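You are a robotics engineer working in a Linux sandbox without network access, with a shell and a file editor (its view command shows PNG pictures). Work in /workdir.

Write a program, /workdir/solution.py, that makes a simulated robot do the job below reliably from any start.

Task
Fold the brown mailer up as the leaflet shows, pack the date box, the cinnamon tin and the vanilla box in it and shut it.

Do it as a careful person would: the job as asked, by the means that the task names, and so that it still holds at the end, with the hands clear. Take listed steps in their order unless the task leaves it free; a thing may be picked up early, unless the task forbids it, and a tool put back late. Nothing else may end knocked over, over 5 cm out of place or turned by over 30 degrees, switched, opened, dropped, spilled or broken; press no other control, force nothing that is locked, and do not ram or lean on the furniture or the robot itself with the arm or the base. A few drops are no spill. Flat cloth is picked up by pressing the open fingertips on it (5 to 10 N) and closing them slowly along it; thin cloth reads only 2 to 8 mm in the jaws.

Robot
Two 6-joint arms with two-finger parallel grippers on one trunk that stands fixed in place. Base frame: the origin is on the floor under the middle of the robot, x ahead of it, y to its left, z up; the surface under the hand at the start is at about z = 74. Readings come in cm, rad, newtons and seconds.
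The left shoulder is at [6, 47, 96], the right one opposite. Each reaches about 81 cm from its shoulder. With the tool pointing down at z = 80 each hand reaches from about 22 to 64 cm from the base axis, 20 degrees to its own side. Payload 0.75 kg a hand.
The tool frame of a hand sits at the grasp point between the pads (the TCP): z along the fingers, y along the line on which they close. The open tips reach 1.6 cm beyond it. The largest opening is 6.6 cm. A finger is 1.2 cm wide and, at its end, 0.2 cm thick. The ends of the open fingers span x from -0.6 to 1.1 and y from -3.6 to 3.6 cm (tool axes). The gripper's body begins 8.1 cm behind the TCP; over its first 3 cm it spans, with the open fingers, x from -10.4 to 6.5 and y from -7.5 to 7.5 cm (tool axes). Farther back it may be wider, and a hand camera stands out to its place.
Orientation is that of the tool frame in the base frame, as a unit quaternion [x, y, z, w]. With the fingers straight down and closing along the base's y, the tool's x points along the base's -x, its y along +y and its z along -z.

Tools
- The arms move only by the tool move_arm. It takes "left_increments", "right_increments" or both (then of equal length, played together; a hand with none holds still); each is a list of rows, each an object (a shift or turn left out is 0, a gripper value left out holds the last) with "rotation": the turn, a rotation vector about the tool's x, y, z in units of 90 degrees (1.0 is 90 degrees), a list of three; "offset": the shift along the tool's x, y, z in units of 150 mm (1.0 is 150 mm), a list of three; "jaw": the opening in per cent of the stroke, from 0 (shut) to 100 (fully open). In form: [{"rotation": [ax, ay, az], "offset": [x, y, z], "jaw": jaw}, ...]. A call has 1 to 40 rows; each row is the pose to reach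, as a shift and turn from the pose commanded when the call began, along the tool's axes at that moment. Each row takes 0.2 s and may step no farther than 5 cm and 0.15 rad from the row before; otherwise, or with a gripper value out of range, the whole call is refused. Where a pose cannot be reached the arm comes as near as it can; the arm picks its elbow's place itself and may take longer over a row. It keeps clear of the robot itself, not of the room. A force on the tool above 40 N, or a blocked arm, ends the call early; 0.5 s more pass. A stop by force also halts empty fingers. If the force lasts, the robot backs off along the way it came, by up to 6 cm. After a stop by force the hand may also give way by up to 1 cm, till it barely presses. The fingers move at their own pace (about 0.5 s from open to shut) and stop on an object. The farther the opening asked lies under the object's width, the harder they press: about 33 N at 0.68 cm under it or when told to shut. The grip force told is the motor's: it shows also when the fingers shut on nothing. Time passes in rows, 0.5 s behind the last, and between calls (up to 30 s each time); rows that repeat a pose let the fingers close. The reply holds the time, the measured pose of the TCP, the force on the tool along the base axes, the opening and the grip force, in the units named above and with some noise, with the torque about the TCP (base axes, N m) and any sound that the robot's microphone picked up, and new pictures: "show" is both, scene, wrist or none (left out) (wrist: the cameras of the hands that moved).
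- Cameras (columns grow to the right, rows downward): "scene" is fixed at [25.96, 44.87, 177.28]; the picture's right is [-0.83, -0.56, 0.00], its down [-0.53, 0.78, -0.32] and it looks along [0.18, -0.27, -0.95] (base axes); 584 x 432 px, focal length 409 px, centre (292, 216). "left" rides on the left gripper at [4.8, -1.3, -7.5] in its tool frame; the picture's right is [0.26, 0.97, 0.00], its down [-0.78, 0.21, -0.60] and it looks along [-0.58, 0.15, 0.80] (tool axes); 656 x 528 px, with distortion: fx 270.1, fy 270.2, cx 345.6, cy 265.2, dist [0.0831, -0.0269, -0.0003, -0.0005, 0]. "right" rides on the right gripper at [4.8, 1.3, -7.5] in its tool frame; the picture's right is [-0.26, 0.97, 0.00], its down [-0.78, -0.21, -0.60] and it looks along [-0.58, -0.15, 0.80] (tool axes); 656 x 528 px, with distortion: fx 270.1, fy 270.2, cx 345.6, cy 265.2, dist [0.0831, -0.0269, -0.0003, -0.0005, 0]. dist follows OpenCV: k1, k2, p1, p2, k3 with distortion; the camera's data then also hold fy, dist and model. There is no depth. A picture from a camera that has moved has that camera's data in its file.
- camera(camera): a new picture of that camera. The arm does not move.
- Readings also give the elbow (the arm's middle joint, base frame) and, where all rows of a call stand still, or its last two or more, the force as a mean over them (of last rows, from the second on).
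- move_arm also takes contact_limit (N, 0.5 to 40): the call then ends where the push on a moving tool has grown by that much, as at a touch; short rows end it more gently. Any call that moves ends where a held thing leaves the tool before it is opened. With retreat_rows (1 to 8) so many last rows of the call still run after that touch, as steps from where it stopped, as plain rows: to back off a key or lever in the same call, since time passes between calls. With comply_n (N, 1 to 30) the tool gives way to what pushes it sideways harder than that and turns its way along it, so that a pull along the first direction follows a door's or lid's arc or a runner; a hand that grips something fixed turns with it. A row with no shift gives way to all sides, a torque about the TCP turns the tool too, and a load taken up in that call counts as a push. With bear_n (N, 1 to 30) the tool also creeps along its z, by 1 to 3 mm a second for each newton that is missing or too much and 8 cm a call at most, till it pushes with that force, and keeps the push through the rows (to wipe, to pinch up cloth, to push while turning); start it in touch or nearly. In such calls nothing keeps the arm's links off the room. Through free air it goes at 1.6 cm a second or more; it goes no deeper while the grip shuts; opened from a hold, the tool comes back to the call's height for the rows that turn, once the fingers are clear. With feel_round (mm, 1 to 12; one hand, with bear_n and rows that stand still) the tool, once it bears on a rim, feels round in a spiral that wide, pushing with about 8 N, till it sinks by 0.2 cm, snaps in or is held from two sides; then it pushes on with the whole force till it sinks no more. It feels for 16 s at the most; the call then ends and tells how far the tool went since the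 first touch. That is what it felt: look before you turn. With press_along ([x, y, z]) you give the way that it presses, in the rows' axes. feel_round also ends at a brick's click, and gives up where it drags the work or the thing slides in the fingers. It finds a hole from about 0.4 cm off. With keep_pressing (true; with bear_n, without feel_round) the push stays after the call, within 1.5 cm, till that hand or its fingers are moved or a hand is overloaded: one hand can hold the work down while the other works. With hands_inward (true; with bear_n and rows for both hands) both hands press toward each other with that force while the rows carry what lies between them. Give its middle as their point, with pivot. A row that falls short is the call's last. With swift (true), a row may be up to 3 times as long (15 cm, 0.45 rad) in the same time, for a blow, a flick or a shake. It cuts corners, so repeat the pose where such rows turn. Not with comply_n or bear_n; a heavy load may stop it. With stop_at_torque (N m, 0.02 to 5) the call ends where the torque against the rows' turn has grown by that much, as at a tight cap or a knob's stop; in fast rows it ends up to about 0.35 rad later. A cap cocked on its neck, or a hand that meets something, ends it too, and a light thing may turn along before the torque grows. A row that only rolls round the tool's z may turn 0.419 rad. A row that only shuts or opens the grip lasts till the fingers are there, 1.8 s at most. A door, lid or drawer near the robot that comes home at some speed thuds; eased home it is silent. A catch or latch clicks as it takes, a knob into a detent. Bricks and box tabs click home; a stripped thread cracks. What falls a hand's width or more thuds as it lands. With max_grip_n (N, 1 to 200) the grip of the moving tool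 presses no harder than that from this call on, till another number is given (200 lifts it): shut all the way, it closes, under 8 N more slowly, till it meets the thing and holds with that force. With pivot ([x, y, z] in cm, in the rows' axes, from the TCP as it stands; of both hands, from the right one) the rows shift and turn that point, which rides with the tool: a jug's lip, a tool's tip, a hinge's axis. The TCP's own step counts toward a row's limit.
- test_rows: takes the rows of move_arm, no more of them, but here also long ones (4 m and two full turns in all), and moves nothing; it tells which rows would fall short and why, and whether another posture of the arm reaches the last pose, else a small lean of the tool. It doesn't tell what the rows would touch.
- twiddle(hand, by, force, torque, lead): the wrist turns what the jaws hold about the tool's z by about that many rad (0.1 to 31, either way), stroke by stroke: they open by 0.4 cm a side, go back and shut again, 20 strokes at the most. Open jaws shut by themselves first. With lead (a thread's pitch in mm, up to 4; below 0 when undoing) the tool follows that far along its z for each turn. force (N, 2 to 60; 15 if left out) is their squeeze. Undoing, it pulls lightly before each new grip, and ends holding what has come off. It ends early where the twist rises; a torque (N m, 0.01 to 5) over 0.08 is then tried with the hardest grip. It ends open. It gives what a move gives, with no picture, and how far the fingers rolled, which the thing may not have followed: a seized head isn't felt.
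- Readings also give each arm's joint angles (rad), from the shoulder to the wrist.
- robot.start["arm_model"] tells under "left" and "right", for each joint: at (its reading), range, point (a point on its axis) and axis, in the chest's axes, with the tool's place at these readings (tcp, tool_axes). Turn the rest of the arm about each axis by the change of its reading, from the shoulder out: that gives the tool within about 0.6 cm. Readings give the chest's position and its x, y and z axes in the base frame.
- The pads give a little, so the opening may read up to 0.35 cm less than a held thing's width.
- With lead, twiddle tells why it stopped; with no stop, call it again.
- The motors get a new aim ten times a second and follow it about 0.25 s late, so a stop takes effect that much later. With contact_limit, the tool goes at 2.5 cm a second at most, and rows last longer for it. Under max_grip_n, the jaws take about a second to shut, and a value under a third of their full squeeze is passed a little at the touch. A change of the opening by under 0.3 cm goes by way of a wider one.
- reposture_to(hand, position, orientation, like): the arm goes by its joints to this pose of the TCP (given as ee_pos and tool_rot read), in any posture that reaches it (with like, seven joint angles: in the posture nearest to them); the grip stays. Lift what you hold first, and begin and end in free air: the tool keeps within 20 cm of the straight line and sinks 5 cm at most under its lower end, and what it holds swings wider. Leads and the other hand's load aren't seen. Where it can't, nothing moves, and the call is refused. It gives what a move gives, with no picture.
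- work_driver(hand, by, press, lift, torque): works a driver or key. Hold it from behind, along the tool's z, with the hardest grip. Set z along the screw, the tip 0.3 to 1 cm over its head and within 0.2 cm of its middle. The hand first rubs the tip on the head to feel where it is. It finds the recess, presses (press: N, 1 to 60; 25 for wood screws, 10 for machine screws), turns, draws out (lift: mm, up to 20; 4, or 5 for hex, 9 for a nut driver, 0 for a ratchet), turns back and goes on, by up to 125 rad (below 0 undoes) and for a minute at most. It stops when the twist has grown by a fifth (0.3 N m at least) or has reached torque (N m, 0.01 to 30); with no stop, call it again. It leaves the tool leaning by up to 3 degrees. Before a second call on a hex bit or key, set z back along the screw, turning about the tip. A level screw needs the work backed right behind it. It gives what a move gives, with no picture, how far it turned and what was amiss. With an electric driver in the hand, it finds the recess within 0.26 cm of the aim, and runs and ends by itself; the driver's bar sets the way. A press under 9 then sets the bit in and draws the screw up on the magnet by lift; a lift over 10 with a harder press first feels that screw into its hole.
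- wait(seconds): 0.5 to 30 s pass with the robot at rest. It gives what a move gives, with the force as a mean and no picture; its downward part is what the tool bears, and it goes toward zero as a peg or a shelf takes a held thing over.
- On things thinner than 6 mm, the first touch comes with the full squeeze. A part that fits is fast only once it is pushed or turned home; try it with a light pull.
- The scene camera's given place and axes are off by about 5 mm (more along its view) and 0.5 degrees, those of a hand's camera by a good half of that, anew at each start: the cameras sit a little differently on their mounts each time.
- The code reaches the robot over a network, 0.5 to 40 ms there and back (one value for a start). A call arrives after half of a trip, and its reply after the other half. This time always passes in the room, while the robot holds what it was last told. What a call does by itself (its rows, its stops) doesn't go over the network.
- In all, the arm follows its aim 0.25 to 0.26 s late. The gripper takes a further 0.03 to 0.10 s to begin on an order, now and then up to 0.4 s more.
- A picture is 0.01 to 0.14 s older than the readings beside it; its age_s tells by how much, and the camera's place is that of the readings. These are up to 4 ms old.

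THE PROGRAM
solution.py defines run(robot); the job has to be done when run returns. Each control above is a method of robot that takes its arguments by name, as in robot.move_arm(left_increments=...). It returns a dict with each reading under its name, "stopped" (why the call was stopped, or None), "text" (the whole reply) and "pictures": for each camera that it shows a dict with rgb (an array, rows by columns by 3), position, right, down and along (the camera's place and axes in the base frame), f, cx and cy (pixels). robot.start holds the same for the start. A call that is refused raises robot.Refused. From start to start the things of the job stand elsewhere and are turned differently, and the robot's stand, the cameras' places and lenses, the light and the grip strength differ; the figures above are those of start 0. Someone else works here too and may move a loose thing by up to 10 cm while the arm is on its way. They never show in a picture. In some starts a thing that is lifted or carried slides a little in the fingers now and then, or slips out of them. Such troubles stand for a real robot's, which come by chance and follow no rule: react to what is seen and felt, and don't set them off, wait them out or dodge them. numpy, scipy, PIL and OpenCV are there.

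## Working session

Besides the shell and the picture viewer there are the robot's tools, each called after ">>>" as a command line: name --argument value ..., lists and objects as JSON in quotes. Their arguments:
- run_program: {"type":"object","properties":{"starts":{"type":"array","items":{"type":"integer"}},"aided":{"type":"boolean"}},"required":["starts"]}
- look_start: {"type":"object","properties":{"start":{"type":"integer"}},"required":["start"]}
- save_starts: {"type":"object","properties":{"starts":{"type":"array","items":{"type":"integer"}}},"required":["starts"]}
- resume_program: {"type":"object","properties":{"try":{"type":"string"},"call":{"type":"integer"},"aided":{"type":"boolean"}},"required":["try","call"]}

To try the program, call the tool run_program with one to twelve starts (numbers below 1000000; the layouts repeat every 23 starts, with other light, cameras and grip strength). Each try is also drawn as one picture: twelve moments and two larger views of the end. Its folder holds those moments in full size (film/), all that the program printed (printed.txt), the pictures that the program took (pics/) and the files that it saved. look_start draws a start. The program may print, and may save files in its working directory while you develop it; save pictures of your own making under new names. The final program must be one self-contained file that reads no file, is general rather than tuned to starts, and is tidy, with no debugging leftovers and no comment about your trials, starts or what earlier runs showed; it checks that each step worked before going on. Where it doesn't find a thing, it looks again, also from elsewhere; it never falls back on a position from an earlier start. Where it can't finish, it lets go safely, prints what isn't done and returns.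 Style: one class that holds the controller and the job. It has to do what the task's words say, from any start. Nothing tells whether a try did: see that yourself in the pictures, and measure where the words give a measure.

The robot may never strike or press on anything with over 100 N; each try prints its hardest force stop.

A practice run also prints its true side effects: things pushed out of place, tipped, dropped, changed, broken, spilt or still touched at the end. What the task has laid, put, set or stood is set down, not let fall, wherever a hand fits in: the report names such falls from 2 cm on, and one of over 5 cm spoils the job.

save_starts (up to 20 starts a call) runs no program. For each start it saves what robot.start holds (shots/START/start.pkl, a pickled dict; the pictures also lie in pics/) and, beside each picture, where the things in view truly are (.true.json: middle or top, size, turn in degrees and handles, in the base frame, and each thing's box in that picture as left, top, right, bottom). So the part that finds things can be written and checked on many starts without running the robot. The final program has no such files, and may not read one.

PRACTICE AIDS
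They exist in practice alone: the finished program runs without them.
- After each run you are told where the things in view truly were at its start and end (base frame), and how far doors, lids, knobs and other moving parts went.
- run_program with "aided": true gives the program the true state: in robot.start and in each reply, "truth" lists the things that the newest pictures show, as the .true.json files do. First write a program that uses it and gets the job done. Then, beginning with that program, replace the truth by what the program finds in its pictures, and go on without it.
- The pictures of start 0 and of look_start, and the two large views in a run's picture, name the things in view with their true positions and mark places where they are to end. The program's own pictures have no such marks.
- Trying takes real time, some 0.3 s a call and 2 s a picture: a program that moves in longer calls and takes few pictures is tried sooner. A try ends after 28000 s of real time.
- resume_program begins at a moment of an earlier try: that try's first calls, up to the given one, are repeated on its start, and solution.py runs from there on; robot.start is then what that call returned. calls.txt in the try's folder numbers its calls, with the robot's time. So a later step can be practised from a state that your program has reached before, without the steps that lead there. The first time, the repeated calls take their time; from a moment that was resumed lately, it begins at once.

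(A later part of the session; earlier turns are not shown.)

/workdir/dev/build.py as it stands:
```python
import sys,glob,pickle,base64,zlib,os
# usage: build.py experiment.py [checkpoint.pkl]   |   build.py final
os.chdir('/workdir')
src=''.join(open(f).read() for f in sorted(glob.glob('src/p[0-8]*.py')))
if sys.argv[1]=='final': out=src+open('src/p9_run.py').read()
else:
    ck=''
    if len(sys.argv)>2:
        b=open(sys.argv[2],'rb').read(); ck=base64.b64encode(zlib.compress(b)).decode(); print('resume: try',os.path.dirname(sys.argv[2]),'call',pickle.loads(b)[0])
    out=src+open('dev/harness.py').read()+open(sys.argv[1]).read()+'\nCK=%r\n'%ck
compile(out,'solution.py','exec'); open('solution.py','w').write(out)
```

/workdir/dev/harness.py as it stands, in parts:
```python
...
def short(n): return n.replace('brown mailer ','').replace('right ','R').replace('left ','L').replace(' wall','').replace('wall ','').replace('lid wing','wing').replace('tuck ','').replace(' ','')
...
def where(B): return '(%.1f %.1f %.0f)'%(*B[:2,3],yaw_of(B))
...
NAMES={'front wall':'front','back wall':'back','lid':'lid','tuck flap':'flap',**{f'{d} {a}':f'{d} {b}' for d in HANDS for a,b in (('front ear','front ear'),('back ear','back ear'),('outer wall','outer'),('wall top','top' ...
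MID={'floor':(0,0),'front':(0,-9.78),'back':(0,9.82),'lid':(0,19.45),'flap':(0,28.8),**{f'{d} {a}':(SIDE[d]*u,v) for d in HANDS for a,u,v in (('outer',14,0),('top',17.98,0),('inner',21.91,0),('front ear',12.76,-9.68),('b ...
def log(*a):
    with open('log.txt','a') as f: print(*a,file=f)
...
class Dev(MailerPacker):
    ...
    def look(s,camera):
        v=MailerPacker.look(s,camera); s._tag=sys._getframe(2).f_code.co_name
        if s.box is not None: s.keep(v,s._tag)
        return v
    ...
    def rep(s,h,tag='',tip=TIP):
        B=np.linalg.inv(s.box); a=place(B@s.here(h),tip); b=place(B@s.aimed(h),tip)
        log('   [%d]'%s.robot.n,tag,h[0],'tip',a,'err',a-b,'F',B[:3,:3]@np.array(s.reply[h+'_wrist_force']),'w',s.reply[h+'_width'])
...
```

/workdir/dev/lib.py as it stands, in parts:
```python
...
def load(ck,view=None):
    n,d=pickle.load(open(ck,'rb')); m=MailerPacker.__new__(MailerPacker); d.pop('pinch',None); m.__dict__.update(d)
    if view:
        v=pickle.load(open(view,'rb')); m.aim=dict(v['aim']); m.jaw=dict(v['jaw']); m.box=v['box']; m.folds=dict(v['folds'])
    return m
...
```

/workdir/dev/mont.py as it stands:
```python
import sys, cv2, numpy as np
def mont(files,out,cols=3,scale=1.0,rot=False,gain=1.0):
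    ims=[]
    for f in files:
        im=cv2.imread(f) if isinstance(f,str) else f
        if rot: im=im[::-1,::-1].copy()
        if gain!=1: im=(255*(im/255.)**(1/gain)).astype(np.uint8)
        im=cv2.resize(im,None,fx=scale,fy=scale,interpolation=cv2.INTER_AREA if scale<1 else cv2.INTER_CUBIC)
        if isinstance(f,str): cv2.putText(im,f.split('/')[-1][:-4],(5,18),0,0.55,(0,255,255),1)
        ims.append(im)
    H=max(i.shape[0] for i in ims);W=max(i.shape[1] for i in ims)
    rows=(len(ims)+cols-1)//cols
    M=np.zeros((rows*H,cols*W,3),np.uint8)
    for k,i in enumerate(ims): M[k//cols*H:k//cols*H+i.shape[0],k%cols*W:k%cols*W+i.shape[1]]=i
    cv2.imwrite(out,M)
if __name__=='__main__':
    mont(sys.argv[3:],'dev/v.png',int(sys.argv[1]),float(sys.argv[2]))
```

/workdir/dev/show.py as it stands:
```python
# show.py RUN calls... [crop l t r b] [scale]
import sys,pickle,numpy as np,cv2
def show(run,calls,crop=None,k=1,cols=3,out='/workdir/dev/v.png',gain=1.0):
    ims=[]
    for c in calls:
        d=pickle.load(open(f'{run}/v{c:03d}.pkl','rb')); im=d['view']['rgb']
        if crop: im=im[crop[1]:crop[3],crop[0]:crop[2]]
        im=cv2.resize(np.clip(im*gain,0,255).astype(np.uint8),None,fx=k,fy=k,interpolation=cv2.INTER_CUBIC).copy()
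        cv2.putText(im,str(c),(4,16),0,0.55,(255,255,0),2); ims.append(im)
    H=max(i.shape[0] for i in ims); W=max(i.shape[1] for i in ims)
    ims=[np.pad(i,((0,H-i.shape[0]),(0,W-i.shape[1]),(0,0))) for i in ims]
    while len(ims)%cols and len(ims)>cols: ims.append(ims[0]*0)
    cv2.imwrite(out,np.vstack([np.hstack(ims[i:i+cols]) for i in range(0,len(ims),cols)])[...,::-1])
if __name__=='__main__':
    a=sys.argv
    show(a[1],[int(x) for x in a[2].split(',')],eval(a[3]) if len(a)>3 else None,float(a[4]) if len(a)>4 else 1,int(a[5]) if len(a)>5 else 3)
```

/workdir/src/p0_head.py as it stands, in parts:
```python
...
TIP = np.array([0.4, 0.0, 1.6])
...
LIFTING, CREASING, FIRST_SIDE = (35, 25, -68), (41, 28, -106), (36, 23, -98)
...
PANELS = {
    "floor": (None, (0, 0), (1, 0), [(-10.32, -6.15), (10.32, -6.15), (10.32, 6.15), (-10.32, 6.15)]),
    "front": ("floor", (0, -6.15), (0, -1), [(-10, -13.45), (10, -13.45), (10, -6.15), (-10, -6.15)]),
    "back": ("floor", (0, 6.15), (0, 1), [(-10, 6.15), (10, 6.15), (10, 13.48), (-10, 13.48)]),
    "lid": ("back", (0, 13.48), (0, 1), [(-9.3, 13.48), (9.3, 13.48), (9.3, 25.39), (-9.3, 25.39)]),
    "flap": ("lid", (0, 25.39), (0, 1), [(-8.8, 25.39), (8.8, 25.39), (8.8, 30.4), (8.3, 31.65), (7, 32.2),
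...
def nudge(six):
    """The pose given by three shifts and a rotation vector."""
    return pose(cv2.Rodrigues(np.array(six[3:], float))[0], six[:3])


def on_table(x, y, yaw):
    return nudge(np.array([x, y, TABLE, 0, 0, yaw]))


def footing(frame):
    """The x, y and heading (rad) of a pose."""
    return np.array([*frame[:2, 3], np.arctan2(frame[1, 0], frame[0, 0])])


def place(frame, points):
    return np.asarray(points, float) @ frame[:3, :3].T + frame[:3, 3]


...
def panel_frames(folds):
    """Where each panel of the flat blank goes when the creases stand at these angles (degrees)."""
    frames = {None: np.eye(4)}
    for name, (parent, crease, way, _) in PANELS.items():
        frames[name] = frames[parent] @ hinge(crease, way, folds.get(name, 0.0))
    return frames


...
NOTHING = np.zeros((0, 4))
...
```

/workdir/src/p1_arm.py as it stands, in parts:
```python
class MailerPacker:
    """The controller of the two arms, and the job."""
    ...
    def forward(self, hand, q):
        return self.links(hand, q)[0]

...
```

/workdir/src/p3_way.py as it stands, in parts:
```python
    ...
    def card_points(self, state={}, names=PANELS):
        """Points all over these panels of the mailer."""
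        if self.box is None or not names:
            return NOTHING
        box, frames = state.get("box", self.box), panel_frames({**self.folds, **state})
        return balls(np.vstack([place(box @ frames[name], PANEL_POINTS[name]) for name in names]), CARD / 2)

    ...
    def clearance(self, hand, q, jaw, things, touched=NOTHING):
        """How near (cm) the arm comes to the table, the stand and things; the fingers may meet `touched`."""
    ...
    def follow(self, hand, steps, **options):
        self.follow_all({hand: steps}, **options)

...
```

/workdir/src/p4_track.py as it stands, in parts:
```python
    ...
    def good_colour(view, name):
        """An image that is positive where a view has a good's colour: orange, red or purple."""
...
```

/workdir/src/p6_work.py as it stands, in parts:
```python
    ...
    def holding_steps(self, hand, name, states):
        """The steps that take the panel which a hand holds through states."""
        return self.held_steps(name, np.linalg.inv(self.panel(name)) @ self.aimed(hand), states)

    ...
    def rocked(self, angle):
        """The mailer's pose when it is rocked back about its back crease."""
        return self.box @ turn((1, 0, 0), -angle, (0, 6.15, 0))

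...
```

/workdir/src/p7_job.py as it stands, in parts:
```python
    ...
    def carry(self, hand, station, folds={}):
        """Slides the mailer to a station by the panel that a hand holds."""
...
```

```bash
cd /workdir && for s in 5 16; do echo "--- $s"; cut -c1-170 runs/059_start$s/log.txt | grep -v "^== ck f" | head -48; done
```

```text
--- 5
   [56] _reached (36.0 28.2 -67) moved [0.  0.1 0. ] [0. 0. 0.] 
== ck s1 call 56 t=61
   [60] touch_down (36.0 28.2 -67) moved [0. 0. 0.] [0. 0. 0.] 
   [67] scoop_ear (36.0 28.2 -67) moved [0. 0. 0.] [0. 0. 0.] 
   [88] ploughed 22 l tip [-13.2  11.4   5.5] err [-0.  -0.  -0.3] F [-0.2  0.4 -2.2] w 6.58
   [101] crease_back (41.1 28.4 -103) moved [-0.4  0.   0.2] [-2.  0.  3.] back=90 Lbackear=-3  ERR [ 0.2 -0.1  0.2] [-2.  0.  0.] 
   [113] crease_back (41.2 27.8 -102) moved [0.6 0.2 0.5] [-2. -2.  1.] back=95 Lwing=9 Rbackear=-42  ERR [ 0.1 -0.1  0.1] [-2.  1.  0.] 
== ck s2 call 113 t=166
   [116] raise_front (39.0 23.3 -96) moved [-0.7  0.5  0.6] [ 5. -3. -1.] back=78 Lbackear=27 Lwing=15 Rbackear=-24  ERR [ 0.   0.2 -0.1] [0. 1. 0.] Lwing 10 not 15 Rback
   [133] raise_front (37.1 23.3 -95) moved [ 0.  -0.1  0. ] [0. 0. 2.] back=76 Lbackear=5 Lwing=9 Rbackear=-18  ERR [ 0.  -0.1 -0.1] [0. 0. 0.] Rfrontear -5 not 0
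   [142] fold_ear (37.2 23.1 -96) moved [0.2 0.1 0. ] [ 0.  0. -1.] back=81 Lbackear=89  ERR [ 0.1 -0.2 -0.1] [0. 0. 0.] Rtop 5 not 0
   [154] fold_ear (37.4 23.1 -96) moved [0.  0.2 0. ] [ 0.  0. -1.] Lfrontear=101  ERR [ 0.  -0.1 -0.1] [0. 0. 0.] Rtop 5 not 0 Rinner 5 not 0
   [156] raise_flap (37.3 23.2 -97) moved [-0.2 -0.3  0.2] [0. 2. 0.]   ERR [-0.1  0.1 -0.5] [2. 1. 0.] Rtop 5 not 0
   [167] raise_flap (37.4 22.7 -97) moved [0.4 0.1 0. ] [ 0.  0. -1.] Louter=42  ERR [ 0.2 -0.1  0. ] [0. 0. 0.] Rtop 6 not 0 Rinner 5 not 0
   [177] heard: click, click
   [178] rolled: clicks 2 l tip [-10.3  -0.8   3.6] err [-0.2  0.2  0. ] F [-1.   3.9 -0.6] w 0.82
   [184] roll_side (37.5 22.9 -97) moved [-0.3  0.   0. ] [0. 0. 0.] Louter=91 Ltop=80 Linner=99  ERR [ 0.1 -0.1 -0.1] [0. 0. 0.] Lfrontear 90 not 101 Rtop 5 not 0 Rinner
== ck s3 call 184 t=327
   [205] bring_to (35.0 18.1 64) moved [0.1 0.1 0. ] [0. 0. 0.] front=85 back=86 Rfrontear=-3 Rbackear=-15
   [209] begin (35.0 18.1 64) moved [0. 0. 0.] [0. 0. 0.] 
   [213] hold_front (35.0 18.1 64) moved [0. 0. 0.] [0. 0. 0.] 
   [221] fold_ear (35.0 18.1 64) moved [0. 0. 0.] [0. 0. 0.] Rbackear=94
   [230] fold_ear (34.8 18.1 64) moved [-0.1  0.1  0. ] [0. 0. 0.] Rfrontear=94
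   [232] raise_flap (35.4 18.7 64) moved [ 0.8 -0.4 -0.1] [ 4. -2.  0.]   ERR [ 0.4  0.1 -1.2] [-1. -1.  0.] front 84 not 78
   [243] raise_flap (34.6 18.0 64) moved [-0.2  0.1  0. ] [0. 0. 0.] Router=42
   [253] heard: click, click
   [254] rolled: clicks 2 l tip [10.2 -1.1  3.7] err [ 0.1 -0.1  0.1] F [-0.1 -4.4  1.5] w 0.87
   [261] roll_side (34.6 17.7 64) moved [-0.2 -0.1  0. ] [0. 0. 0.] Router=88 Rtop=79 Rinner=105  ERR [-0.5  0.   0. ] [0. 0. 0.] Rfrontear 90 not 94 Rinner 99 not 105
== ck s4 call 261 t=495
   [262] fold_wing (34.4 18.1 64) moved [0.2 0.3 0. ] [0. 0. 0.] Rwing=2  ERR [-0.2  0.3  0. ] [0. 0. 0.] 
   [274] fold_wing (34.5 18.0 64) moved [ 0.  -0.1  0. ] [0. 0. 0.] back=91 lid=-0 Rwing=96  ERR [-0.3  0.1  0. ] [0. 0. 0.] 
   [280] fold_wing (34.5 18.1 64) moved [0.1 0.1 0. ] [0. 0. 0.]   ERR [-0.3  0.2  0. ] [0. 0. 0.] 
== ck s5 call 280 t=538
   [285] begin (34.5 18.1 64) moved [0. 0. 0.] [0. 0. 0.]   ERR [-0.3  0.2  0. ] [0. 0. 0.] 
   [289] hold_front (34.2 18.2 65) moved [0.  0.4 0. ] [0. 0. 0.] 
   [290] fold_wing (34.2 18.2 65) moved [0. 0. 0.] [0. 0. 0.] Lwing=7
   [301] fold_wing (34.2 18.3 65) moved [0. 0. 0.] [0. 0. 0.] lid=-1 Lwing=88
== ck s6 call 301 t=586
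   [310] bring_to (33.0 10.8 -5) moved [ 0.  -0.2  0. ] [0. 0. 0.] front=87 back=91
   [316] take date box seen [-0.4  0.1] r tip [ 27.8 -19.7  10.8] err [-0.3  0.5  0.2] F [-3.5 -1.5  0.9] w 6.59
   [319] gripped r tip [ 27.9 -20.6   1.9] err [-0.1 -0.  -0.3] F [-1.  -1.2  2.4] w 4.93
   [325] slid 0.15 r tip [-0.1  1.2 10.6] err [-0.1  0.   0. ] F [-2.  -5.1 -0.2] w 4.93
   [327] down r tip [-0.4  1.3  0.9] err [-0.4  0.1  0. ] F [-2. -5.  2.] w 4.93
   [336] check_packed (33.0 10.7 -5) moved [ 0.  -0.1  0. ] [0. 0. 0.] 
!! [336] t=636 the date box packed: the date box is not in the mailer (pack>check_packed)
   [341] recover (33.0 10.7 -5) moved [0. 0. 0.] [0. 0. 0.] front=87 back=89 lid=2 flap=0 Lwing=87 Rwing=99
   [348] begin (33.0 10.7 -5) moved [0. 0. 0.] [0. 0. 0.] 
   [352] hold_front (33.0 10.7 -5) moved [0.1 0.  0. ] [0. 0. 0.] 
--- 16
   [54] _reached (34.9 32.4 -114) moved [-0.2 -0.1  0. ] [0. 0. 0.] 
== ck s1 call 54 t=60
   [58] touch_down (34.9 32.3 -114) moved [0.1 0.  0. ] [0. 0. 0.] 
   [69] fetch (38.4 30.1 -80) moved [0.3 3.6 0. ] [  0.   0. -12.] 
   [73] touch_down (38.4 30.1 -80) moved [0. 0. 0.] [0. 0. 0.] 
   [80] scoop_ear (38.4 30.2 -80) moved [-0.1  0.   0. ] [0. 0. 0.] 
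   [100] ploughed 17 l tip [-13.4  11.6   5.5] err [-0.1 -0.  -0.3] F [-0.1 -0.3 -2.2] w 6.63
   [113] crease_back (39.9 30.3 -115) moved [-1.9 -1.7  0.4] [-1. -1. -9.] back=88 Lbackear=11  ERR [0.3 0.1 0.3] [-1. -1.  0.] 
   [126] crease_back (39.4 30.1 -119) moved [ 0.4 -0.4  0.8] [-2. -3. -3.] back=106 lid=-14 Lwing=14 Rbackear=-50  ERR [0.3 0.1 0. ] [-2.  0.  0.] back 93 not 106 lid 0 n
== ck s2 call 126 t=190
   [129] raise_front (38.9 26.2 -94) moved [-0.6  0.6  0.4] [ 7. -4.  2.] back=78 lid=-3 Lbackear=31 Lwing=12 Rbackear=-18  ERR [ 0.   0.5 -0.3] [1. 1. 1.] 
   [146] raise_front (37.2 26.3 -94) moved [-0.1  0.   0. ] [0. 0. 0.] back=77 Lbackear=5 Lwing=11 Rbackear=-18
   [155] fold_ear (37.2 26.2 -94) moved [0. 0. 0.] [0. 0. 0.] back=82 Lbackear=92  ERR [ 0.1  0.  -0.1] [0. 0. 0.] Rtop 5 not 0
   [167] fold_ear (37.3 26.2 -94) moved [0.1 0.1 0. ] [0. 0. 0.] Lfrontear=97  ERR [ 0.1  0.  -0.1] [0. 0. 0.] Rtop 5 not 0
   [169] raise_flap (37.1 26.3 -94) moved [-0.1 -0.4  0.4] [-1.  2.  1.] 
   [180] raise_flap (37.3 25.7 -94) moved [0.4 0.  0. ] [0. 0. 0.] Louter=42  ERR [ 0.1  0.  -0.1] [0. 0. 0.] Rtop 5 not 0
   [189] heard: click, click
   [190] rolled: clicks 2 l tip [-10.1  -0.9   3.7] err [0.  0.1 0.1] F [-0.7  2.   0.8] w 0.85
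   [196] roll_side (37.4 25.9 -94) moved [-0.2  0.1  0. ] [0. 0. 0.] Louter=93 Ltop=73 Linner=104  ERR [ 0.1  0.1 -0.1] [0. 0. 0.] Lfrontear 90 not 97 Rtop 5 not 0
== ck s3 call 196 t=348
   [216] bring_to (35.2 18.1 64) moved [ 0.2 -0.1  0. ] [0. 0. 0.] front=85 back=84 Rfrontear=-3 Rbackear=-18
   [220] begin (35.2 18.1 64) moved [0. 0. 0.] [0. 0. 0.] 
   [224] hold_front (35.1 18.1 63) moved [0.  0.1 0. ] [0. 0. 0.] 
   [232] fold_ear (35.1 18.1 63) moved [0. 0. 0.] [0. 0. 0.] Rbackear=96
   [241] fold_ear (35.1 18.1 63) moved [0. 0. 0.] [0. 0. 0.] Rfrontear=97  ERR [ 0.  -0.1  0. ] [0. 0. 0.] Rfrontear 92 not 97
   [243] raise_flap (35.3 18.5 63) moved [ 0.4 -0.2  0.1] [ 3. -2. -1.]   ERR [ 0.2  0.1 -0.9] [-2. -2.  0.] front 83 not 78 Rfrontear 92 not 97
   [254] raise_flap (34.7 18.0 64) moved [-0.3  0.3  0. ] [0. 0. 0.] Router=43  ERR [-0.2 -0.2  0. ] [0. 0. 0.] Rfrontear 91 not 97
   [259] STOPPED stopped in row 5 (left hand): the held thing left the tool; the commanded pose is now the measured one
!! [259] t=500 the right wall locked: stopped in row 5 (left hand): the held thing left the tool; the commanded pose is now the  (lock_side>roll_side)
```

```bash
cd /workdir && for s in 0 1 2 9 13; do echo "--- $s"; cut -c1-200 runs/059_start$s/log.txt | grep -v "^== ck f" | grep -v "moved \[-\?0\.[01 ] *-\?0\.[01 ]* 0\. *\] \[0. 0. 0.\] $" | head -18; done
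```

```text
--- 0
== ck s1 call 55 t=59
   [67] scoop_ear (35.4 30.7 -90) moved [-0.2  0.   0. ] [0. 0. 0.] 
   [86] ploughed 20 l tip [-13.5  11.6   5.8] err [-0.2 -0.  -0.1] F [ 1.1 -0.2 -1.7] w 6.58
   [99] crease_back (41.1 30.4 -105) moved [-0.9 -0.1  0.2] [-1. -1.  1.] back=90 Lbackear=-1
   [111] crease_back (42.1 28.8 -98) moved [1.3 1.4 0.2] [1. 0. 7.] back=91 Lwing=10 Rbackear=-43  ERR [ 0.2 -0.1 -0.2] [1. 2. 0.] Lbackear -8 not 0
== ck s2 call 111 t=162
   [114] raise_front (36.1 28.8 -89) moved [ 0.2 -0.3 -2.5] [24. -2. 10.] back=50 Lbackear=22 Lwing=10 Rbackear=13  ERR [-0.6 -1.1  2.7] [-25.   1.   1.] back 18 not 50 Lbackear 6 not 22 Louter 8 not 
!! [114] t=171 the left wall locked: the right hand cannot get to its work (lock_side>raise_front>pinch>begin)
   [124] recover (37.2 28.7 -90) moved [ 0.4  2.4 -2.6] [25. -4. -2.] front=9 back=28 lid=-3 flap=0 Lfrontear=14 Lbackear=3 Louter=-3 Ltop=15 Linner=3 Lwing=17 Rfrontear=7 Rbackear=-0 Router=3 Rtop=2 
!! [125] t=189 the left wall locked: the mailer cannot be dragged (lock_side>raise_front>take_ear>fetch)
   [130] recover (37.2 28.7 -90) moved [0. 0. 0.] [0. 0. 0.] front=6 back=28 lid=-3 flap=6 Lfrontear=14 Lbackear=3 Louter=-3 Ltop=15 Linner=3 Lwing=17 Rfrontear=9 Rbackear=0 Router=3 Rtop=2 Rinner=-0 
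!! [131] t=207 the left wall locked: the mailer cannot be dragged (lock_side>raise_front>take_ear>fetch)
   [136] recover (37.2 28.7 -90) moved [0. 0. 0.] [0. 0. 0.] front=6 back=28 lid=-3 flap=6 Lfrontear=14 Lbackear=-2 Louter=-3 Ltop=15 Linner=3 Lwing=17 Rfrontear=9 Rbackear=0 Router=3 Rtop=2 Rinner=-0
!! [137] t=222 the left wall locked: the mailer cannot be dragged (lock_side>raise_front>take_ear>fetch)
   [142] recover (37.2 28.7 -90) moved [0. 0. 0.] [0. 0. 0.] front=6 back=28 lid=-3 flap=6 Lfrontear=14 Lbackear=-2 Louter=-3 Ltop=15 Linner=3 Lwing=17 Rfrontear=9 Rbackear=0 Router=3 Rtop=2 Rinner=-0
!! [143] t=238 the left wall locked: the mailer cannot be dragged (lock_side>raise_front>take_ear>fetch)
--- 1
== ck s1 call 59 t=65
   [87] ploughed 20 l tip [-13.2  11.6   5.7] err [ 0.1  0.1 -0.1] F [ 1.3  2.9 -1.7] w 6.59
   [100] crease_back (41.5 28.1 -102) moved [-0.3  0.5  0. ] [0. 0. 4.] back=88 Lbackear=-1
   [112] crease_back (41.8 28.2 -100) moved [-0.2  0.3  0.7] [ 0. -4.  2.] back=93 Lwing=10 Rbackear=-41  ERR [-0.2 -0.1  0.1] [ 0. -1.  0.] Lbackear -5 not 0
== ck s2 call 112 t=166
   [115] raise_front (39.4 21.9 -94) moved [0.6 0.8 1.1] [ 0. -3.  2.] back=72 Lbackear=21 Lwing=41 Rbackear=-9  ERR [0.1 0.  0.1] [-1.  0. -1.] Rbackear -3 not -9
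   [133] raise_front (37.4 22.1 -94) moved [-0.1  0.2  0. ] [0. 0. 0.] back=76 Lbackear=5 Lwing=22 Rbackear=-14
   [142] fold_ear (38.1 21.7 -97) moved [0.4 0.7 0. ] [ 0.  0. -3.] lid=22 Lbackear=94  ERR [-0.3  0.   0. ] [0. 0. 0.] back 92 not 76 lid 1 not 22
   [154] fold_ear (38.1 21.7 -97) moved [0. 0. 0.] [0. 0. 0.] Lfrontear=91  ERR [-0.3  0.1  0. ] [0. 0. 0.] back 89 not 74 lid -0 not 22 Lfrontear 84 not 91 Lbackear 77 not 94
   [156] raise_flap (37.5 21.7 -95) moved [ 0.1 -0.8 -0.1] [0. 0. 2.] back=83 lid=8  ERR [-0.1  0.1 -0.3] [ 1. -1.  0.] back 90 not 83 lid -0 not 8 Lfrontear 84 not 91 Lbackear 77 not 94
   [167] raise_flap (37.9 21.4 -95) moved [ 0.4 -0.2  0. ] [0. 0. 2.] back=63 Louter=42  ERR [ 0.   0.  -0.1] [0. 0. 0.] back 78 not 63 lid -0 not 20 Lfrontear 86 not 91 Lbackear 77 not 94
   [172] STOPPED stopped in row 5 (left hand): the force on the tool passed its limit at 41 N (the readings are from after the stop); the commanded pose is now the measured one
!! [172] t=315 the left wall locked: stopped in row 5 (left hand): the force on the tool passed its limit at 41 N (the readings (lock_side>roll_side)
--- 2
== ck s1 call 55 t=62
   [86] ploughed 20 l tip [-13.3  11.5   5.7] err [-0.   0.1 -0.2] F [ 2.6  3.  -1.6] w 6.6
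   [99] crease_back (41.6 28.3 -100) moved [-0.4  0.5  0.1] [0. 0. 6.] back=75 lid=18 Lbackear=-6  ERR [-0.1 -0.1  0. ] [0. 0. 0.] back 88 not 75 lid -0 not 18
   [105] STOPPED stopped in row 25 (left hand): the force on the tool passed its limit at 42 N (the readings are from after the stop); the commanded pose is now the measured one
!! [105] t=142 the back wall up: stopped in row 25 (left hand): the force on the tool passed its limit at 42 N (the reading (crease_back)
   [114] recover (36.8 34.2 -100) moved [-5.  -5.8  0. ] [0. 0. 0.] front=0 back=84 lid=-2 flap=2 Lfrontear=2 Lbackear=-35 Louter=4 Ltop=-5 Linner=-3 Lwing=1 Rfrontear=-6 Rbackear=-28 Router=3 Rtop=-3
   [122] begin (36.8 34.2 -100) moved [0. 0. 0.] [0. 0. 0.]   ERR [ 0.  -0.1  0. ] [0. 0. 0.] Ltop 0 not -5
   [126] crease_back (44.3 25.7 -89) moved [1.3 3.8 0.8] [ 0.  4. 17.] back=91 Lbackear=-0  ERR [0.3 0.5 0.6] [ 1.  5. -2.] Lbackear -19 not -0 Ltop 0 not -5
!! [131] t=194 the back wall up: the left hand cannot reach (crease_back>leg)
   [140] recover (44.4 25.6 -85) moved [0.1 0.1 0. ] [0. 0. 4.] front=-8 back=84 lid=-1 flap=0 Lfrontear=9 Lbackear=-20 Louter=4 Ltop=-2 Linner=-6 Lwing=-0 Rfrontear=-8 Rbackear=-26 Router=2 Rtop=-8 R
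   [146] begin (44.4 25.6 -85) moved [0. 0. 0.] [0. 0. 0.]   ERR [ 0.  -0.1  0. ] [0. 0. 0.] front 1 not -8 Lfrontear 1 not 9 Linner 0 not -6
   [150] crease_back (44.3 24.9 -83) moved [2.1 4.1 1.3] [ 0.  7. 23.] back=98 lid=-11 Lbackear=5  ERR [ 0.6 -0.1  1.2] [1. 7. 1.] front 1 not -8 back 89 not 98 lid 1 not -11 Lfrontear 1 not 9 Lbackea
!! [151] t=228 the back wall up: the right hand cannot get to its work (crease_back>begin)
   [159] recover (44.5 25.2 -84) moved [-0.3  0.2  0. ] [0. 0. 0.] front=-3 back=90 lid=-21 flap=9 Lfrontear=9 Lbackear=-23 Louter=4 Ltop=2 Linner=-7 Lwing=-7 Rfrontear=-12 Rbackear=-25 Router=-3 Rtop
   [165] begin (44.5 25.2 -84) moved [0. 0. 0.] [0. 0. 0.]   ERR [ 0.   0.  -0.1] [0. 0. 0.] back 77 not 90 lid 1 not -21 flap -0 not 9 Lfrontear 1 not 9 Linner 0 not -7 Lwing 1 not -7
   [169] crease_back (46.4 24.5 -86) moved [1.9 6.1 2.4] [ 3. 11. 19.] back=110 lid=-37 Lbackear=24  ERR [0.8 0.7 1.5] [ 5. 14. -9.] back 87 not 110 lid 1 not -37 flap -0 not 9 Lfrontear 4 not 9 Lback
!! [169] t=260 the back wall up: the left hand cannot reach (crease_back>leg)
   [177] recover (45.4 25.3 -78) moved [-0.4 -1.2 -2.4] [ -6. -10.   9.] front=-9 back=99 lid=-28 flap=13 Lfrontear=-3 Lbackear=-2 Louter=0 Ltop=3 Linner=-8 Lwing=-11 Rfrontear=0 Rbackear=-24 Router=7
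--- 9
== ck s1 call 51 t=56
   [80] ploughed 20 l tip [-13.5  11.7   5.9] err [-0.1 -0.  -0. ] F [ 0.6 -3.1  1.4] w 6.6
   [93] crease_back (40.7 29.8 -108) moved [-1.6 -0.7  0.2] [-2.  0. -2.] back=90 Lbackear=1  ERR [0.  0.  0.1] [-3.  0.  0.] 
   [105] crease_back (40.5 29.6 -110) moved [ 0.3 -0.1  0.5] [ 0. -3. -2.] back=93 Lwing=6 Rbackear=-43
== ck s2 call 105 t=158
   [108] raise_front (39.5 26.6 -93) moved [-0.1  0.8  1.1] [ 2. -5.  2.] back=78 Lbackear=32 Lwing=5 Rbackear=-12
   [124] raise_front (37.5 26.7 -92) moved [-0.1  0.   0. ] [0. 0. 1.] back=78 Lbackear=4 Lwing=4 Rbackear=-16
   [133] fold_ear (37.6 26.4 -93) moved [0.2 0.1 0. ] [ 0.  0. -1.] back=83 Lbackear=88
   [145] fold_ear (37.6 26.4 -93) moved [0. 0. 0.] [0. 0. 0.] Lfrontear=97
   [147] raise_flap (37.8 26.3 -94) moved [0.1 0.  0.2] [0. 2. 0.] 
   [158] raise_flap (38.0 26.0 -94) moved [0.4 0.4 0. ] [ 0.  0. -1.] Louter=43
   [164] STOPPED stopped in row 5 (left hand): the held thing left the tool; the commanded pose is now the measured one
!! [164] t=304 the left wall locked: stopped in row 5 (left hand): the held thing left the tool; the commanded pose is now the  (lock_side>roll_side)
--- 13
== ck s1 call 56 t=61
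   [85] ploughed 14 l tip [-13.5  10.7   5.6] err [-0.   0.  -0.2] F [ 2.9  2.  -1.9] w 6.59
   [98] crease_back (42.9 25.6 -89) moved [1.8 2.5 1.3] [-2. -6. 16.] back=89 Lbackear=-2  ERR [-0.1 -0.3  1.1] [-3. -5. -1.] Lbackear -19 not -2
   [110] crease_back (42.0 25.7 -97) moved [-0.2 -0.9  1.3] [-3. -5. -7.] back=99 Lwing=17 Rbackear=-47  ERR [ 0.  -0.3  0.3] [-2. -1.  0.] back 92 not 99 lid 5 not -2 Lbackear -9 not 0 Louter 5 not 0
== ck s2 call 110 t=164
   [113] raise_front (40.1 22.0 -87) moved [0.4 1.6 1.3] [ 6. -8.  8.] back=77 lid=2 Lbackear=21 Lwing=48 Rbackear=-4  ERR [0.  0.1 0. ] [0. 0. 0.] Lbackear 16 not 21
!! [121] t=188 the left wall locked: the left hand cannot reach (lock_side>raise_front>let_go>withdraw>leg)
```

```bash
cd /workdir && ls runs/059_start0/v*.pkl | tr '\n' ' ' | sed 's/runs.059_start0.//g'; sed -n 105,116p runs/059_start0/calls.txt | cut -c1-200; python3 dev/show.py runs/059_start0 99,111,114 "(130,60,430,330)" 1.6 3
```

```text
v010.pkl v014.pkl v018.pkl v022.pkl v025.pkl v028.pkl v032.pkl v038.pkl v040.pkl v042.pkl v045.pkl v047.pkl v050.pkl v053.pkl v054.pkl v055.pkl v059.pkl v067.pkl v099.pkl v111.pkl v114.pkl v124.pkl v125.pkl v130.pkl v131.pkl v136.pkl v137.pkl v142.pkl v143.pkl 105 137.1 s move_arm
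106 151.6 s wait
107 157.4 s move_arm
108 158.9 s move_arm
109 160.7 s reposture_to
110 162.3 s reposture_to
111 162.3 s camera
112 167.4 s move_arm
113 171.3 s move_arm
114 171.3 s camera
115 176.3 s move_arm
116 178.0 s reposture_to
```

View /workdir/dev/v.png

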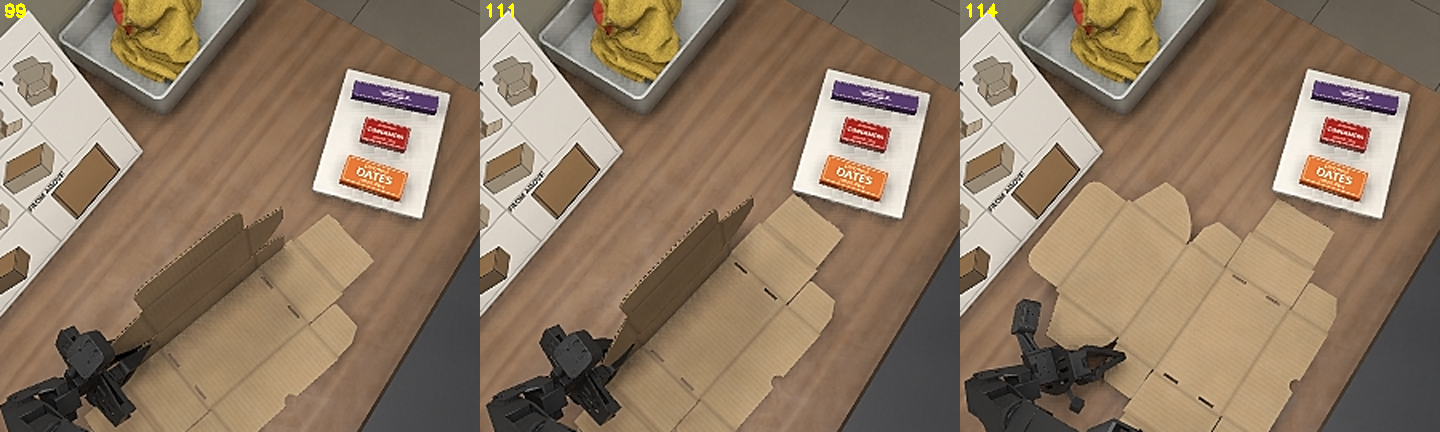

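```bash
cd /workdir && cut -c1-220 runs/057_start0/printed.txt | head -14; cd dev; cat > sl.py <<'E'
# sl.py RUN from to [hand] [ck]
from lib import *
run=sys.argv[1]; a,b=int(sys.argv[2]),int(sys.argv[3]); hand=sys.argv[4] if len(sys.argv)>4 and sys.argv[4]!='-' else None
vs=sorted(glob.glob(run+'/v*.pkl')); v=pickle.load(open([x for x in vs if int(x[-7:-4])>=a][0] if len(sys.argv)<6 else run+'/v%03d.pkl'%int(sys.argv[5]),'rb'))
m=load(sorted(glob.glob(run+'/ck_*.pkl'))[-1]); B=np.linalg.inv(on_table(*footing(v['box'])))
np.set_printoptions(precision=1)
for n,h,sent,q,w,way,push,aim,wd in pickle.load(open(run+'/log.pkl','rb')):
    if a<=n<=b and hand in (None,h):
        T=B@m.forward(h,q+m.zero[h]); A=B@m.forward(h,aim+m.zero[h])
        print(n,h[0],'tip',place(T,TIP),'err',place(T,TIP)-place(A,TIP),'F',(B[:3,:3]@w[:3]).round(),'push',(B[:3,:3]@push).round(),'w',wd,'rot',np.degrees(Rotation.from_matrix(T[:3,:3]@A[:3,:3].T).as_rotvec()).round())
E
for s in 0 9; do echo; python3 sl.py ../runs/059_start$s $((s==0?99:93)) $((s==0?113:107)) left; done
```

```text
calibrated 0.362521674650088
   [51] experiment  
== ck s0 call 51 t=58
   [56] confirm  | box off [ 0.  0. -0.] [ 0.  0. -0.]
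   [63] scoop_ear  | box off [-0.1  0.   0.1] [0. 0. 0.]
   [80] ploughed 24 l tip [-13.51  11.5    5.72] err [ 0.04 -0.04  0.02] F [-0.28 -1.9  -1.2 ] w 6.61
   [94] crease_back  | box off [-1.2 -0.4  0.1] [ 0.  0. -1.]
   [106] crease_back Lwing=11 | box off [0.5 0.1 0.6] [-0. -3. -0.]
== ck s1 call 106 t=154
   [109] raise_front back=75 Lwing=40 lid=-3 Rbackear=-3 | box off [ 0.   0.5 -1.1] [18. -3.  2.]
   [127] raise_front Rbackear=-15 | box off [-0.3  0.2  0.1] [0. 0. 1.]
   [135] fold_ear  | box off [ 0.1  0.1 -0. ] [-0.  0. -1.]
   [147] fold_ear Lfrontear=98 | box off [ 0.1  0.1 -0. ] [ 0. -0. -1.]
   [149] raise_flap back=81 front=78 | box off [ 0.1 -0.4 -0.5] [-12.   1.   0.]

100 l tip [-12.1   6.    5.3] err [-0.1 -0.   0.2] F [-3.  2.  6.] push [ 0.  0. -5.] w 0.2 rot [-1. -0.  0.]
105 l tip [-11.4   1.5   2.8] err [-0.1  0.6  1.3] F [ 1. -3. 34.] push [  0.  -1. -15.] w 0.44 rot [ 1. -1.  1.]
107 l tip [-11.7   5.7   5.2] err [ 0.3 -0.3  0. ] F [ 0. -5.  8.] push [ 0.  0. -3.] w 0.45 rot [ 1.  1. -2.]
112 l tip [-10.7   0.6   5.1] err [-0.1  0.4  0.4] F [-2.  5.  3.] push [0. 0. 0.] w 0.16 rot [1. 0. 0.]
113 l tip [-11.4   3.9   2.9] err [-0.3 -0.   0.6] F [-0. -4.  6.] push [0. 0. 0.] w 0.5 rot [ 0. -1.  0.]

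94 l tip [-12.2   5.9   5. ] err [-0.1 -0.1 -0.1] F [ 1. -2.  6.] push [ 0.  0. -5.] w 0.2 rot [-1.  0.  0.]
99 l tip [-11.9   1.2   2.3] err [-0.2  0.4  1.1] F [ 0. -6. 35.] push [ -0.  -1. -15.] w 0.47 rot [ 1. -1.  1.]
101 l tip [-11.7   5.7   5.1] err [ 0.4 -0.3 -0. ] F [-0. -5.  8.] push [ 0.  0. -3.] w 0.52 rot [ 1.  1. -3.]
106 l tip [-9.2 -0.   4.8] err [ 0.1 -0.1 -0.4] F [-2.  3. -2.] push [0. 0. 0.] w 0.16 rot [-0.  0. -0.]
107 l tip [-10.2   4.6   2.7] err [-0.3  0.1  0.3] F [ 1. -3.  4.] push [0. 0. 0.] w 0.16 rot [ 0. -0.  0.]
```

```bash
cd /workdir/dev; python3 sl.py ../runs/059_start9 159 164 left 158; python3 sl.py ../runs/059_start5 168 178 left 167; python3 sl.py ../runs/059_start1 168 172 left 167; ls ../runs/059_start21/v3[5-7]*.pkl ../runs/059_start5/v3[1-3]*.pkl | sed 's/.*start//' | tr '\n' ' '
```

```text
159 l tip [-33.3  -7.4  26.3] err [-0.1  0.1  0.3] F [-0.  0. -1.] push [0. 0. 0.] w 0.0 rot [1. 0. 0.]
162 l tip [-14.4  -0.4  12.6] err [ 0.4 -0.  -0. ] F [-1.  1. -2.] push [ 2. -0.  0.] w 6.55 rot [-0. -0. -0.]
163 l tip [-8.4 -0.3  4.5] err [0.2 0.2 0.2] F [ 1. -0.  4.] push [0. 0. 0.] w 4.39 rot [-0. -0.  0.]
168 l tip [-36.2  -9.3  26.2] err [-0.1  0.1  0.2] F [-0. -1. -0.] push [0. 0. 0.] w 0.0 rot [ 0.  0. -0.]
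171 l tip [-14.5  -0.7  12.6] err [ 0.3  0.  -0. ] F [-1.  0. -2.] push [ 2. -0.  0.] w 6.58 rot [ 0. -0. -1.]
172 l tip [-8.4 -0.7  4.5] err [0.1 0.1 0.2] F [1. 0. 3.] push [0. 0. 0.] w 4.42 rot [ 0. -0.  0.]
173 l tip [-9.1 -0.6  3.6] err [-0.1  0.2  0.1] F [1. 2. 2.] push [0. 0. 0.] w 2.19 rot [0. 0. 0.]
174 l tip [-9.4 -0.6  3.7] err [-0.1  0.2  0.1] F [-0.  4. -0.] push [0. 0. 0.] w 1.9 rot [ 0. -0.  1.]
175 l tip [-9.7 -0.6  3.7] err [-0.1  0.1  0.1] F [-1.  3.  3.] push [0. 0. 0.] w 1.19 rot [ 0. -0.  0.]
176 l tip [-9.9 -0.6  3.8] err [-0.3  0.2  0.2] F [-3. -3.  5.] push [0. 0. 0.] w 0.91 rot [ 0. -0.  1.]
177 l tip [-10.   -0.5   3.7] err [-0.4  0.3  0.2] F [-4. -2.  5.] push [0. 0. 0.] w 1.2 rot [ 0. -1.  1.]
178 l tip [-9.9 -0.6  3.6] err [-0.2  0.2  0. ] F [-1.  4. -1.] push [0. 0. 0.] w 0.82 rot [0. 0. 0.]
168 l tip [-37.3 -10.8  26.1] err [-0.1 -0.   0.1] F [ 0.  0. -2.] push [0. 0. 0.] w 0.03 rot [-0. -0.  0.]
170 l tip [-14.5  -1.7  12.7] err [ 0.1 -0.1  0. ] F [-3. -3. -1.] push [2. 0. 0.] w 6.54 rot [-0. -0. -0.]
171 l tip [-8.3 -0.3  5.8] err [0.2 1.2 1.5] F [-2. -3. 20.] push [0. 0. 0.] w 4.4 rot [ 3. -1. -0.]
21/v353.pkl 21/v354.pkl 21/v358.pkl 21/v367.pkl 21/v375.pkl 21/v378.pkl 5/v310.pkl 5/v311.pkl 5/v316.pkl 5/v325.pkl 5/v333.pkl 5/v336.pkl 
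```

```bash
cd /workdir/dev; cat > tp.py <<'E'
from lib import *
ims=[]
for run,c in (('059_start21',375),('059_start5',333),('059_start21',367),('059_start5',316)):
    d=pickle.load(open(f'../runs/{run}/v{c:03d}.pkl','rb')); v=d['view']; v['log']=np.log(cv2.GaussianBlur(v['rgb'].astype(np.float32),(0,0),0.7)+4)
    im=v['rgb'].copy(); mask=MailerPacker.good_colour(v,'date box')>0.12
    im2=im.copy(); im2[mask]=(0,255,0); ims.append(np.vstack([im,im2]))
cv2.imwrite('v.png',cv2.resize(np.hstack(ims),None,fx=0.55,fy=0.55,interpolation=cv2.INTER_AREA)[...,::-1])
E
python3 tp.py
```

```text
(no output)
```

View /workdir/dev/v.png

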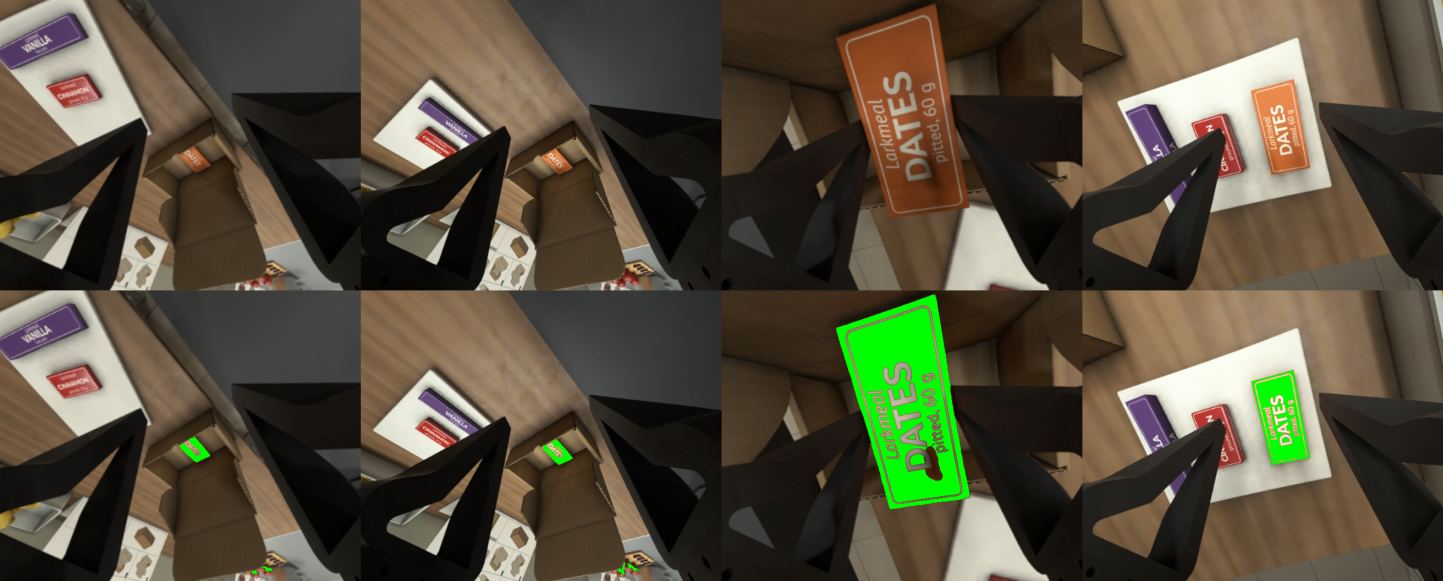

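```bash
cd /workdir/dev; cat > pg.py <<'E'
from lib import *
g=dict(globals()); exec(open('harness.py').read().split('class Spy')[0],g); NAMES,MID=g['NAMES'],g['MID']
def true_state(d):
    T={('floor' if n=='brown mailer' else NAMES.get(n[13:])):d['truth'][n] for n in d['new'] if n.startswith('brown mailer')}; T.pop(None,None)
    folds=dict(d['folds'],**{n:t['now'] for n,t in T.items() if 'now' in t}); F=panel_frames(folds)
    def known(n): return n in ('floor',None) or (n in T and known(PANELS[n][0]))
    ns=list(T); W=np.array([1 if known(n) else 0.05 for n in ns])[:,None]
    P=np.array([place(F[n],(*MID[n],0.15)) for n in ns]); Q=np.array([T[n]['centre'] for n in ns])+(0,0,0.04)
    B0=np.linalg.inv(d['fix'])@d['box']
    x=least_squares(lambda x:np.r_[(W*(place(B0@nudge(x),P)-Q)).ravel(),0.01*x[:3],0.1*x[3:]],np.zeros(6)).x
    return d['fix']@B0@nudge(x),folds,T
if __name__=='__main__':
  for run in sys.argv[1:]:
    m=load(sorted(glob.glob(run+'/ck_*.pkl'))[-1])
    for f in sorted(glob.glob(run+'/v*.pkl')):
        d=pickle.load(open(f,'rb'))
        if d['held'].get('left')!='left back ear' or d['view']['camera']!='scene': continue
        B,folds,T=true_state(d); H=m.forward('left',d['aim']['left']); W=B@panel_frames(folds)['back']
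        y=W[:3,:3].T@H[:3,1]; y*=np.sign(y[2]); ear=np.degrees(np.arctan2(y[0],y[2])); tw=np.degrees(np.arcsin(y[1]))
        E=B@panel_frames({**folds,'left back ear':ear})['left back ear']; L=np.linalg.inv(E)@H
        m.box=B; m.folds={**folds,'left back ear':ear}
        c=m.clearance('left',d['aim']['left'],0,NOTHING,m.card_points({'left wing':0},['left wing']))
        print(run[-7:],f[-7:-4],d['tag'][:6],'tip',place(L,TIP).round(1),'skew %.0f'%-np.degrees(np.arctan2(L[1,2],L[0,2])),'ear hand %.0f true %s twist %.0f'%(ear,T.get('left back ear',{}).get('now'),tw),'back %.0f wing %.0f'%(folds['back'],folds['left wing']),'tilt',np.degrees(B[2,:2]).round())
E
python3 pg.py ../runs/059_start{0,1,2,9,13,21,16,5}
```

```text
_start0 099 crease tip [-10.9  11.2   0.1] skew 33 ear hand -1 true -1.4 twist -2 back 88 wing 0 tilt [0. 0.]
_start0 111 crease tip [-10.9  11.1   0.2] skew 36 ear hand -8 true -8.3 twist -0 back 91 wing 11 tilt [ 2. -0.]
_start0 114 raise_ tip [-10.9  11.1  -0.2] skew 37 ear hand 15 true 5.9 twist -8 back 18 wing 11 tilt [-3. -0.]
_start1 100 crease tip [-11.2  11.    0.2] skew 33 ear hand -4 true -4.6 twist -2 back 87 wing 0 tilt [0. 0.]
_start1 112 crease tip [-11.   11.    0.1] skew 37 ear hand -5 true -5.0 twist -0 back 92 wing 11 tilt [ 3. -0.]
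_start1 115 raise_ tip [-11.1  11.    0.1] skew 39 ear hand 22 true 21.9 twist -1 back 76 wing 43 tilt [ -0. -43.]
_start2 099 crease tip [-11.1  11.1   0.1] skew 33 ear hand -6 true -6.2 twist -2 back 88 wing 0 tilt [ 0. -0.]
_start2 126 crease tip [-11.9  10.8   0.1] skew 43 ear hand -19 true -19.3 twist -0 back 89 wing 1 tilt [ 1. -0.]
_start2 150 crease tip [-12.2  10.7   0.1] skew 34 ear hand -22 true -22.0 twist -0 back 89 wing 1 tilt [ 0. -0.]
_start2 169 crease tip [-11.6  11.2   0. ] skew 38 ear hand -27 true -27.8 twist -1 back 87 wing 1 tilt [4. 0.]
_start9 093 crease tip [-10.8  11.   -0. ] skew 27 ear hand 2 true 1.8 twist -1 back 87 wing 0 tilt [-0.  1.]
_start9 105 crease tip [-10.6  10.7  -0.1] skew 30 ear hand 1 true 1.1 twist 0 back 92 wing 6 tilt [3. 0.]
_start9 108 raise_ tip [-10.6  10.9   0.2] skew 34 ear hand 31 true 31.0 twist -1 back 75 wing 6 tilt [  2. -42.]
start13 098 crease tip [-11.3  11.9   0.2] skew 34 ear hand -18 true -19.4 twist -4 back 86 wing 0 tilt [ 1. -0.]
start13 110 crease tip [-11.4  11.8   0.2] skew 44 ear hand -9 true -9.0 twist -0 back 92 wing 21 tilt [ 5. -1.]
start13 113 raise_ tip [-11.5  11.6   0.2] skew 52 ear hand 17 true 16.1 twist -0 back 75 wing 50 tilt [ -0. -40.]
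start21 144 crease tip [-12.3  11.1   0.1] skew 33 ear hand -3 true -3.2 twist -1 back 88 wing 0 tilt [-0.  0.]
start21 156 crease tip [-12.2  11.    0. ] skew 39 ear hand 9 true 9.1 twist -0 back 90 wing 2 tilt [ 5. -0.]
start21 159 raise_ tip [-12.2  11.    0.1] skew 41 ear hand 39 true 38.6 twist -0 back 74 wing 2 tilt [  2. -42.]
start16 113 crease tip [-11.1  11.    0.2] skew 33 ear hand 10 true 9.6 twist -2 back 88 wing 0 tilt [0. 0.]
start16 126 crease tip [-11.1  10.9   0.1] skew 38 ear hand 0 true 0.1 twist -0 back 93 wing 12 tilt [ 3. -0.]
start16 129 raise_ tip [-11.1  10.9   0.2] skew 37 ear hand 31 true 30.3 twist 0 back 76 wing 12 tilt [  3. -40.]
_start5 101 crease tip [-11.3  11.1   0. ] skew 33 ear hand -3 true -2.8 twist -2 back 88 wing 0 tilt [ 0. -0.]
_start5 113 crease tip [-11.2  10.8   0.1] skew 36 ear hand -2 true -2.3 twist 0 back 92 wing 10 tilt [2. 0.]
_start5 116 raise_ tip [-11.2  10.9   0.2] skew 37 ear hand 30 true 28.7 twist -1 back 75 wing 10 tilt [  2. -40.]
```

```bash
cd /workdir/dev; cat >> harness.py <<'E'
def _peek(s,tag=''):
    s.look('scene'); t=s.true_state(); B=s.fix@t[0]
    T={NAMES.get(n[13:]):x['now'] for n,x in s.robot.new.items() if 'now' in x and n.startswith('brown mailer')}
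    o='   [%d] t=%.1f peek %s %s tilt %s '%(s.robot.n,s.reply['clock'],tag,where(B),np.degrees(np.arcsin(B[2,:2])).round())+' '.join('%s=%.0f'%(short(n),a) for n,a in T.items() if abs(a)>2)
    log(o)
Dev.peek=_peek
E
cat > e32.py <<'E'
def experiment(m):
    ear='left back ear'
    m.peek('start'); m.carry("left", FIRST_SIDE, {ear: 0}); m.peek('carried'); m.rep('left','c')
    states = [{"box": m.rocked(angle), ear: np.interp(angle, (20, 90), (0, 45))} for angle in range(11, 67, 11)]
    for st in m.holding_steps("left", ear, states):
        m.follow("left", [st], step=1.5); m.peek('rock'); m.rep('left','r')
    m.look('left')
E
cd ..; python3 dev/build.py dev/e32.py runs/059_start0/ck_s2.pkl
```

```text
resume: try runs/059_start0 call 111
```

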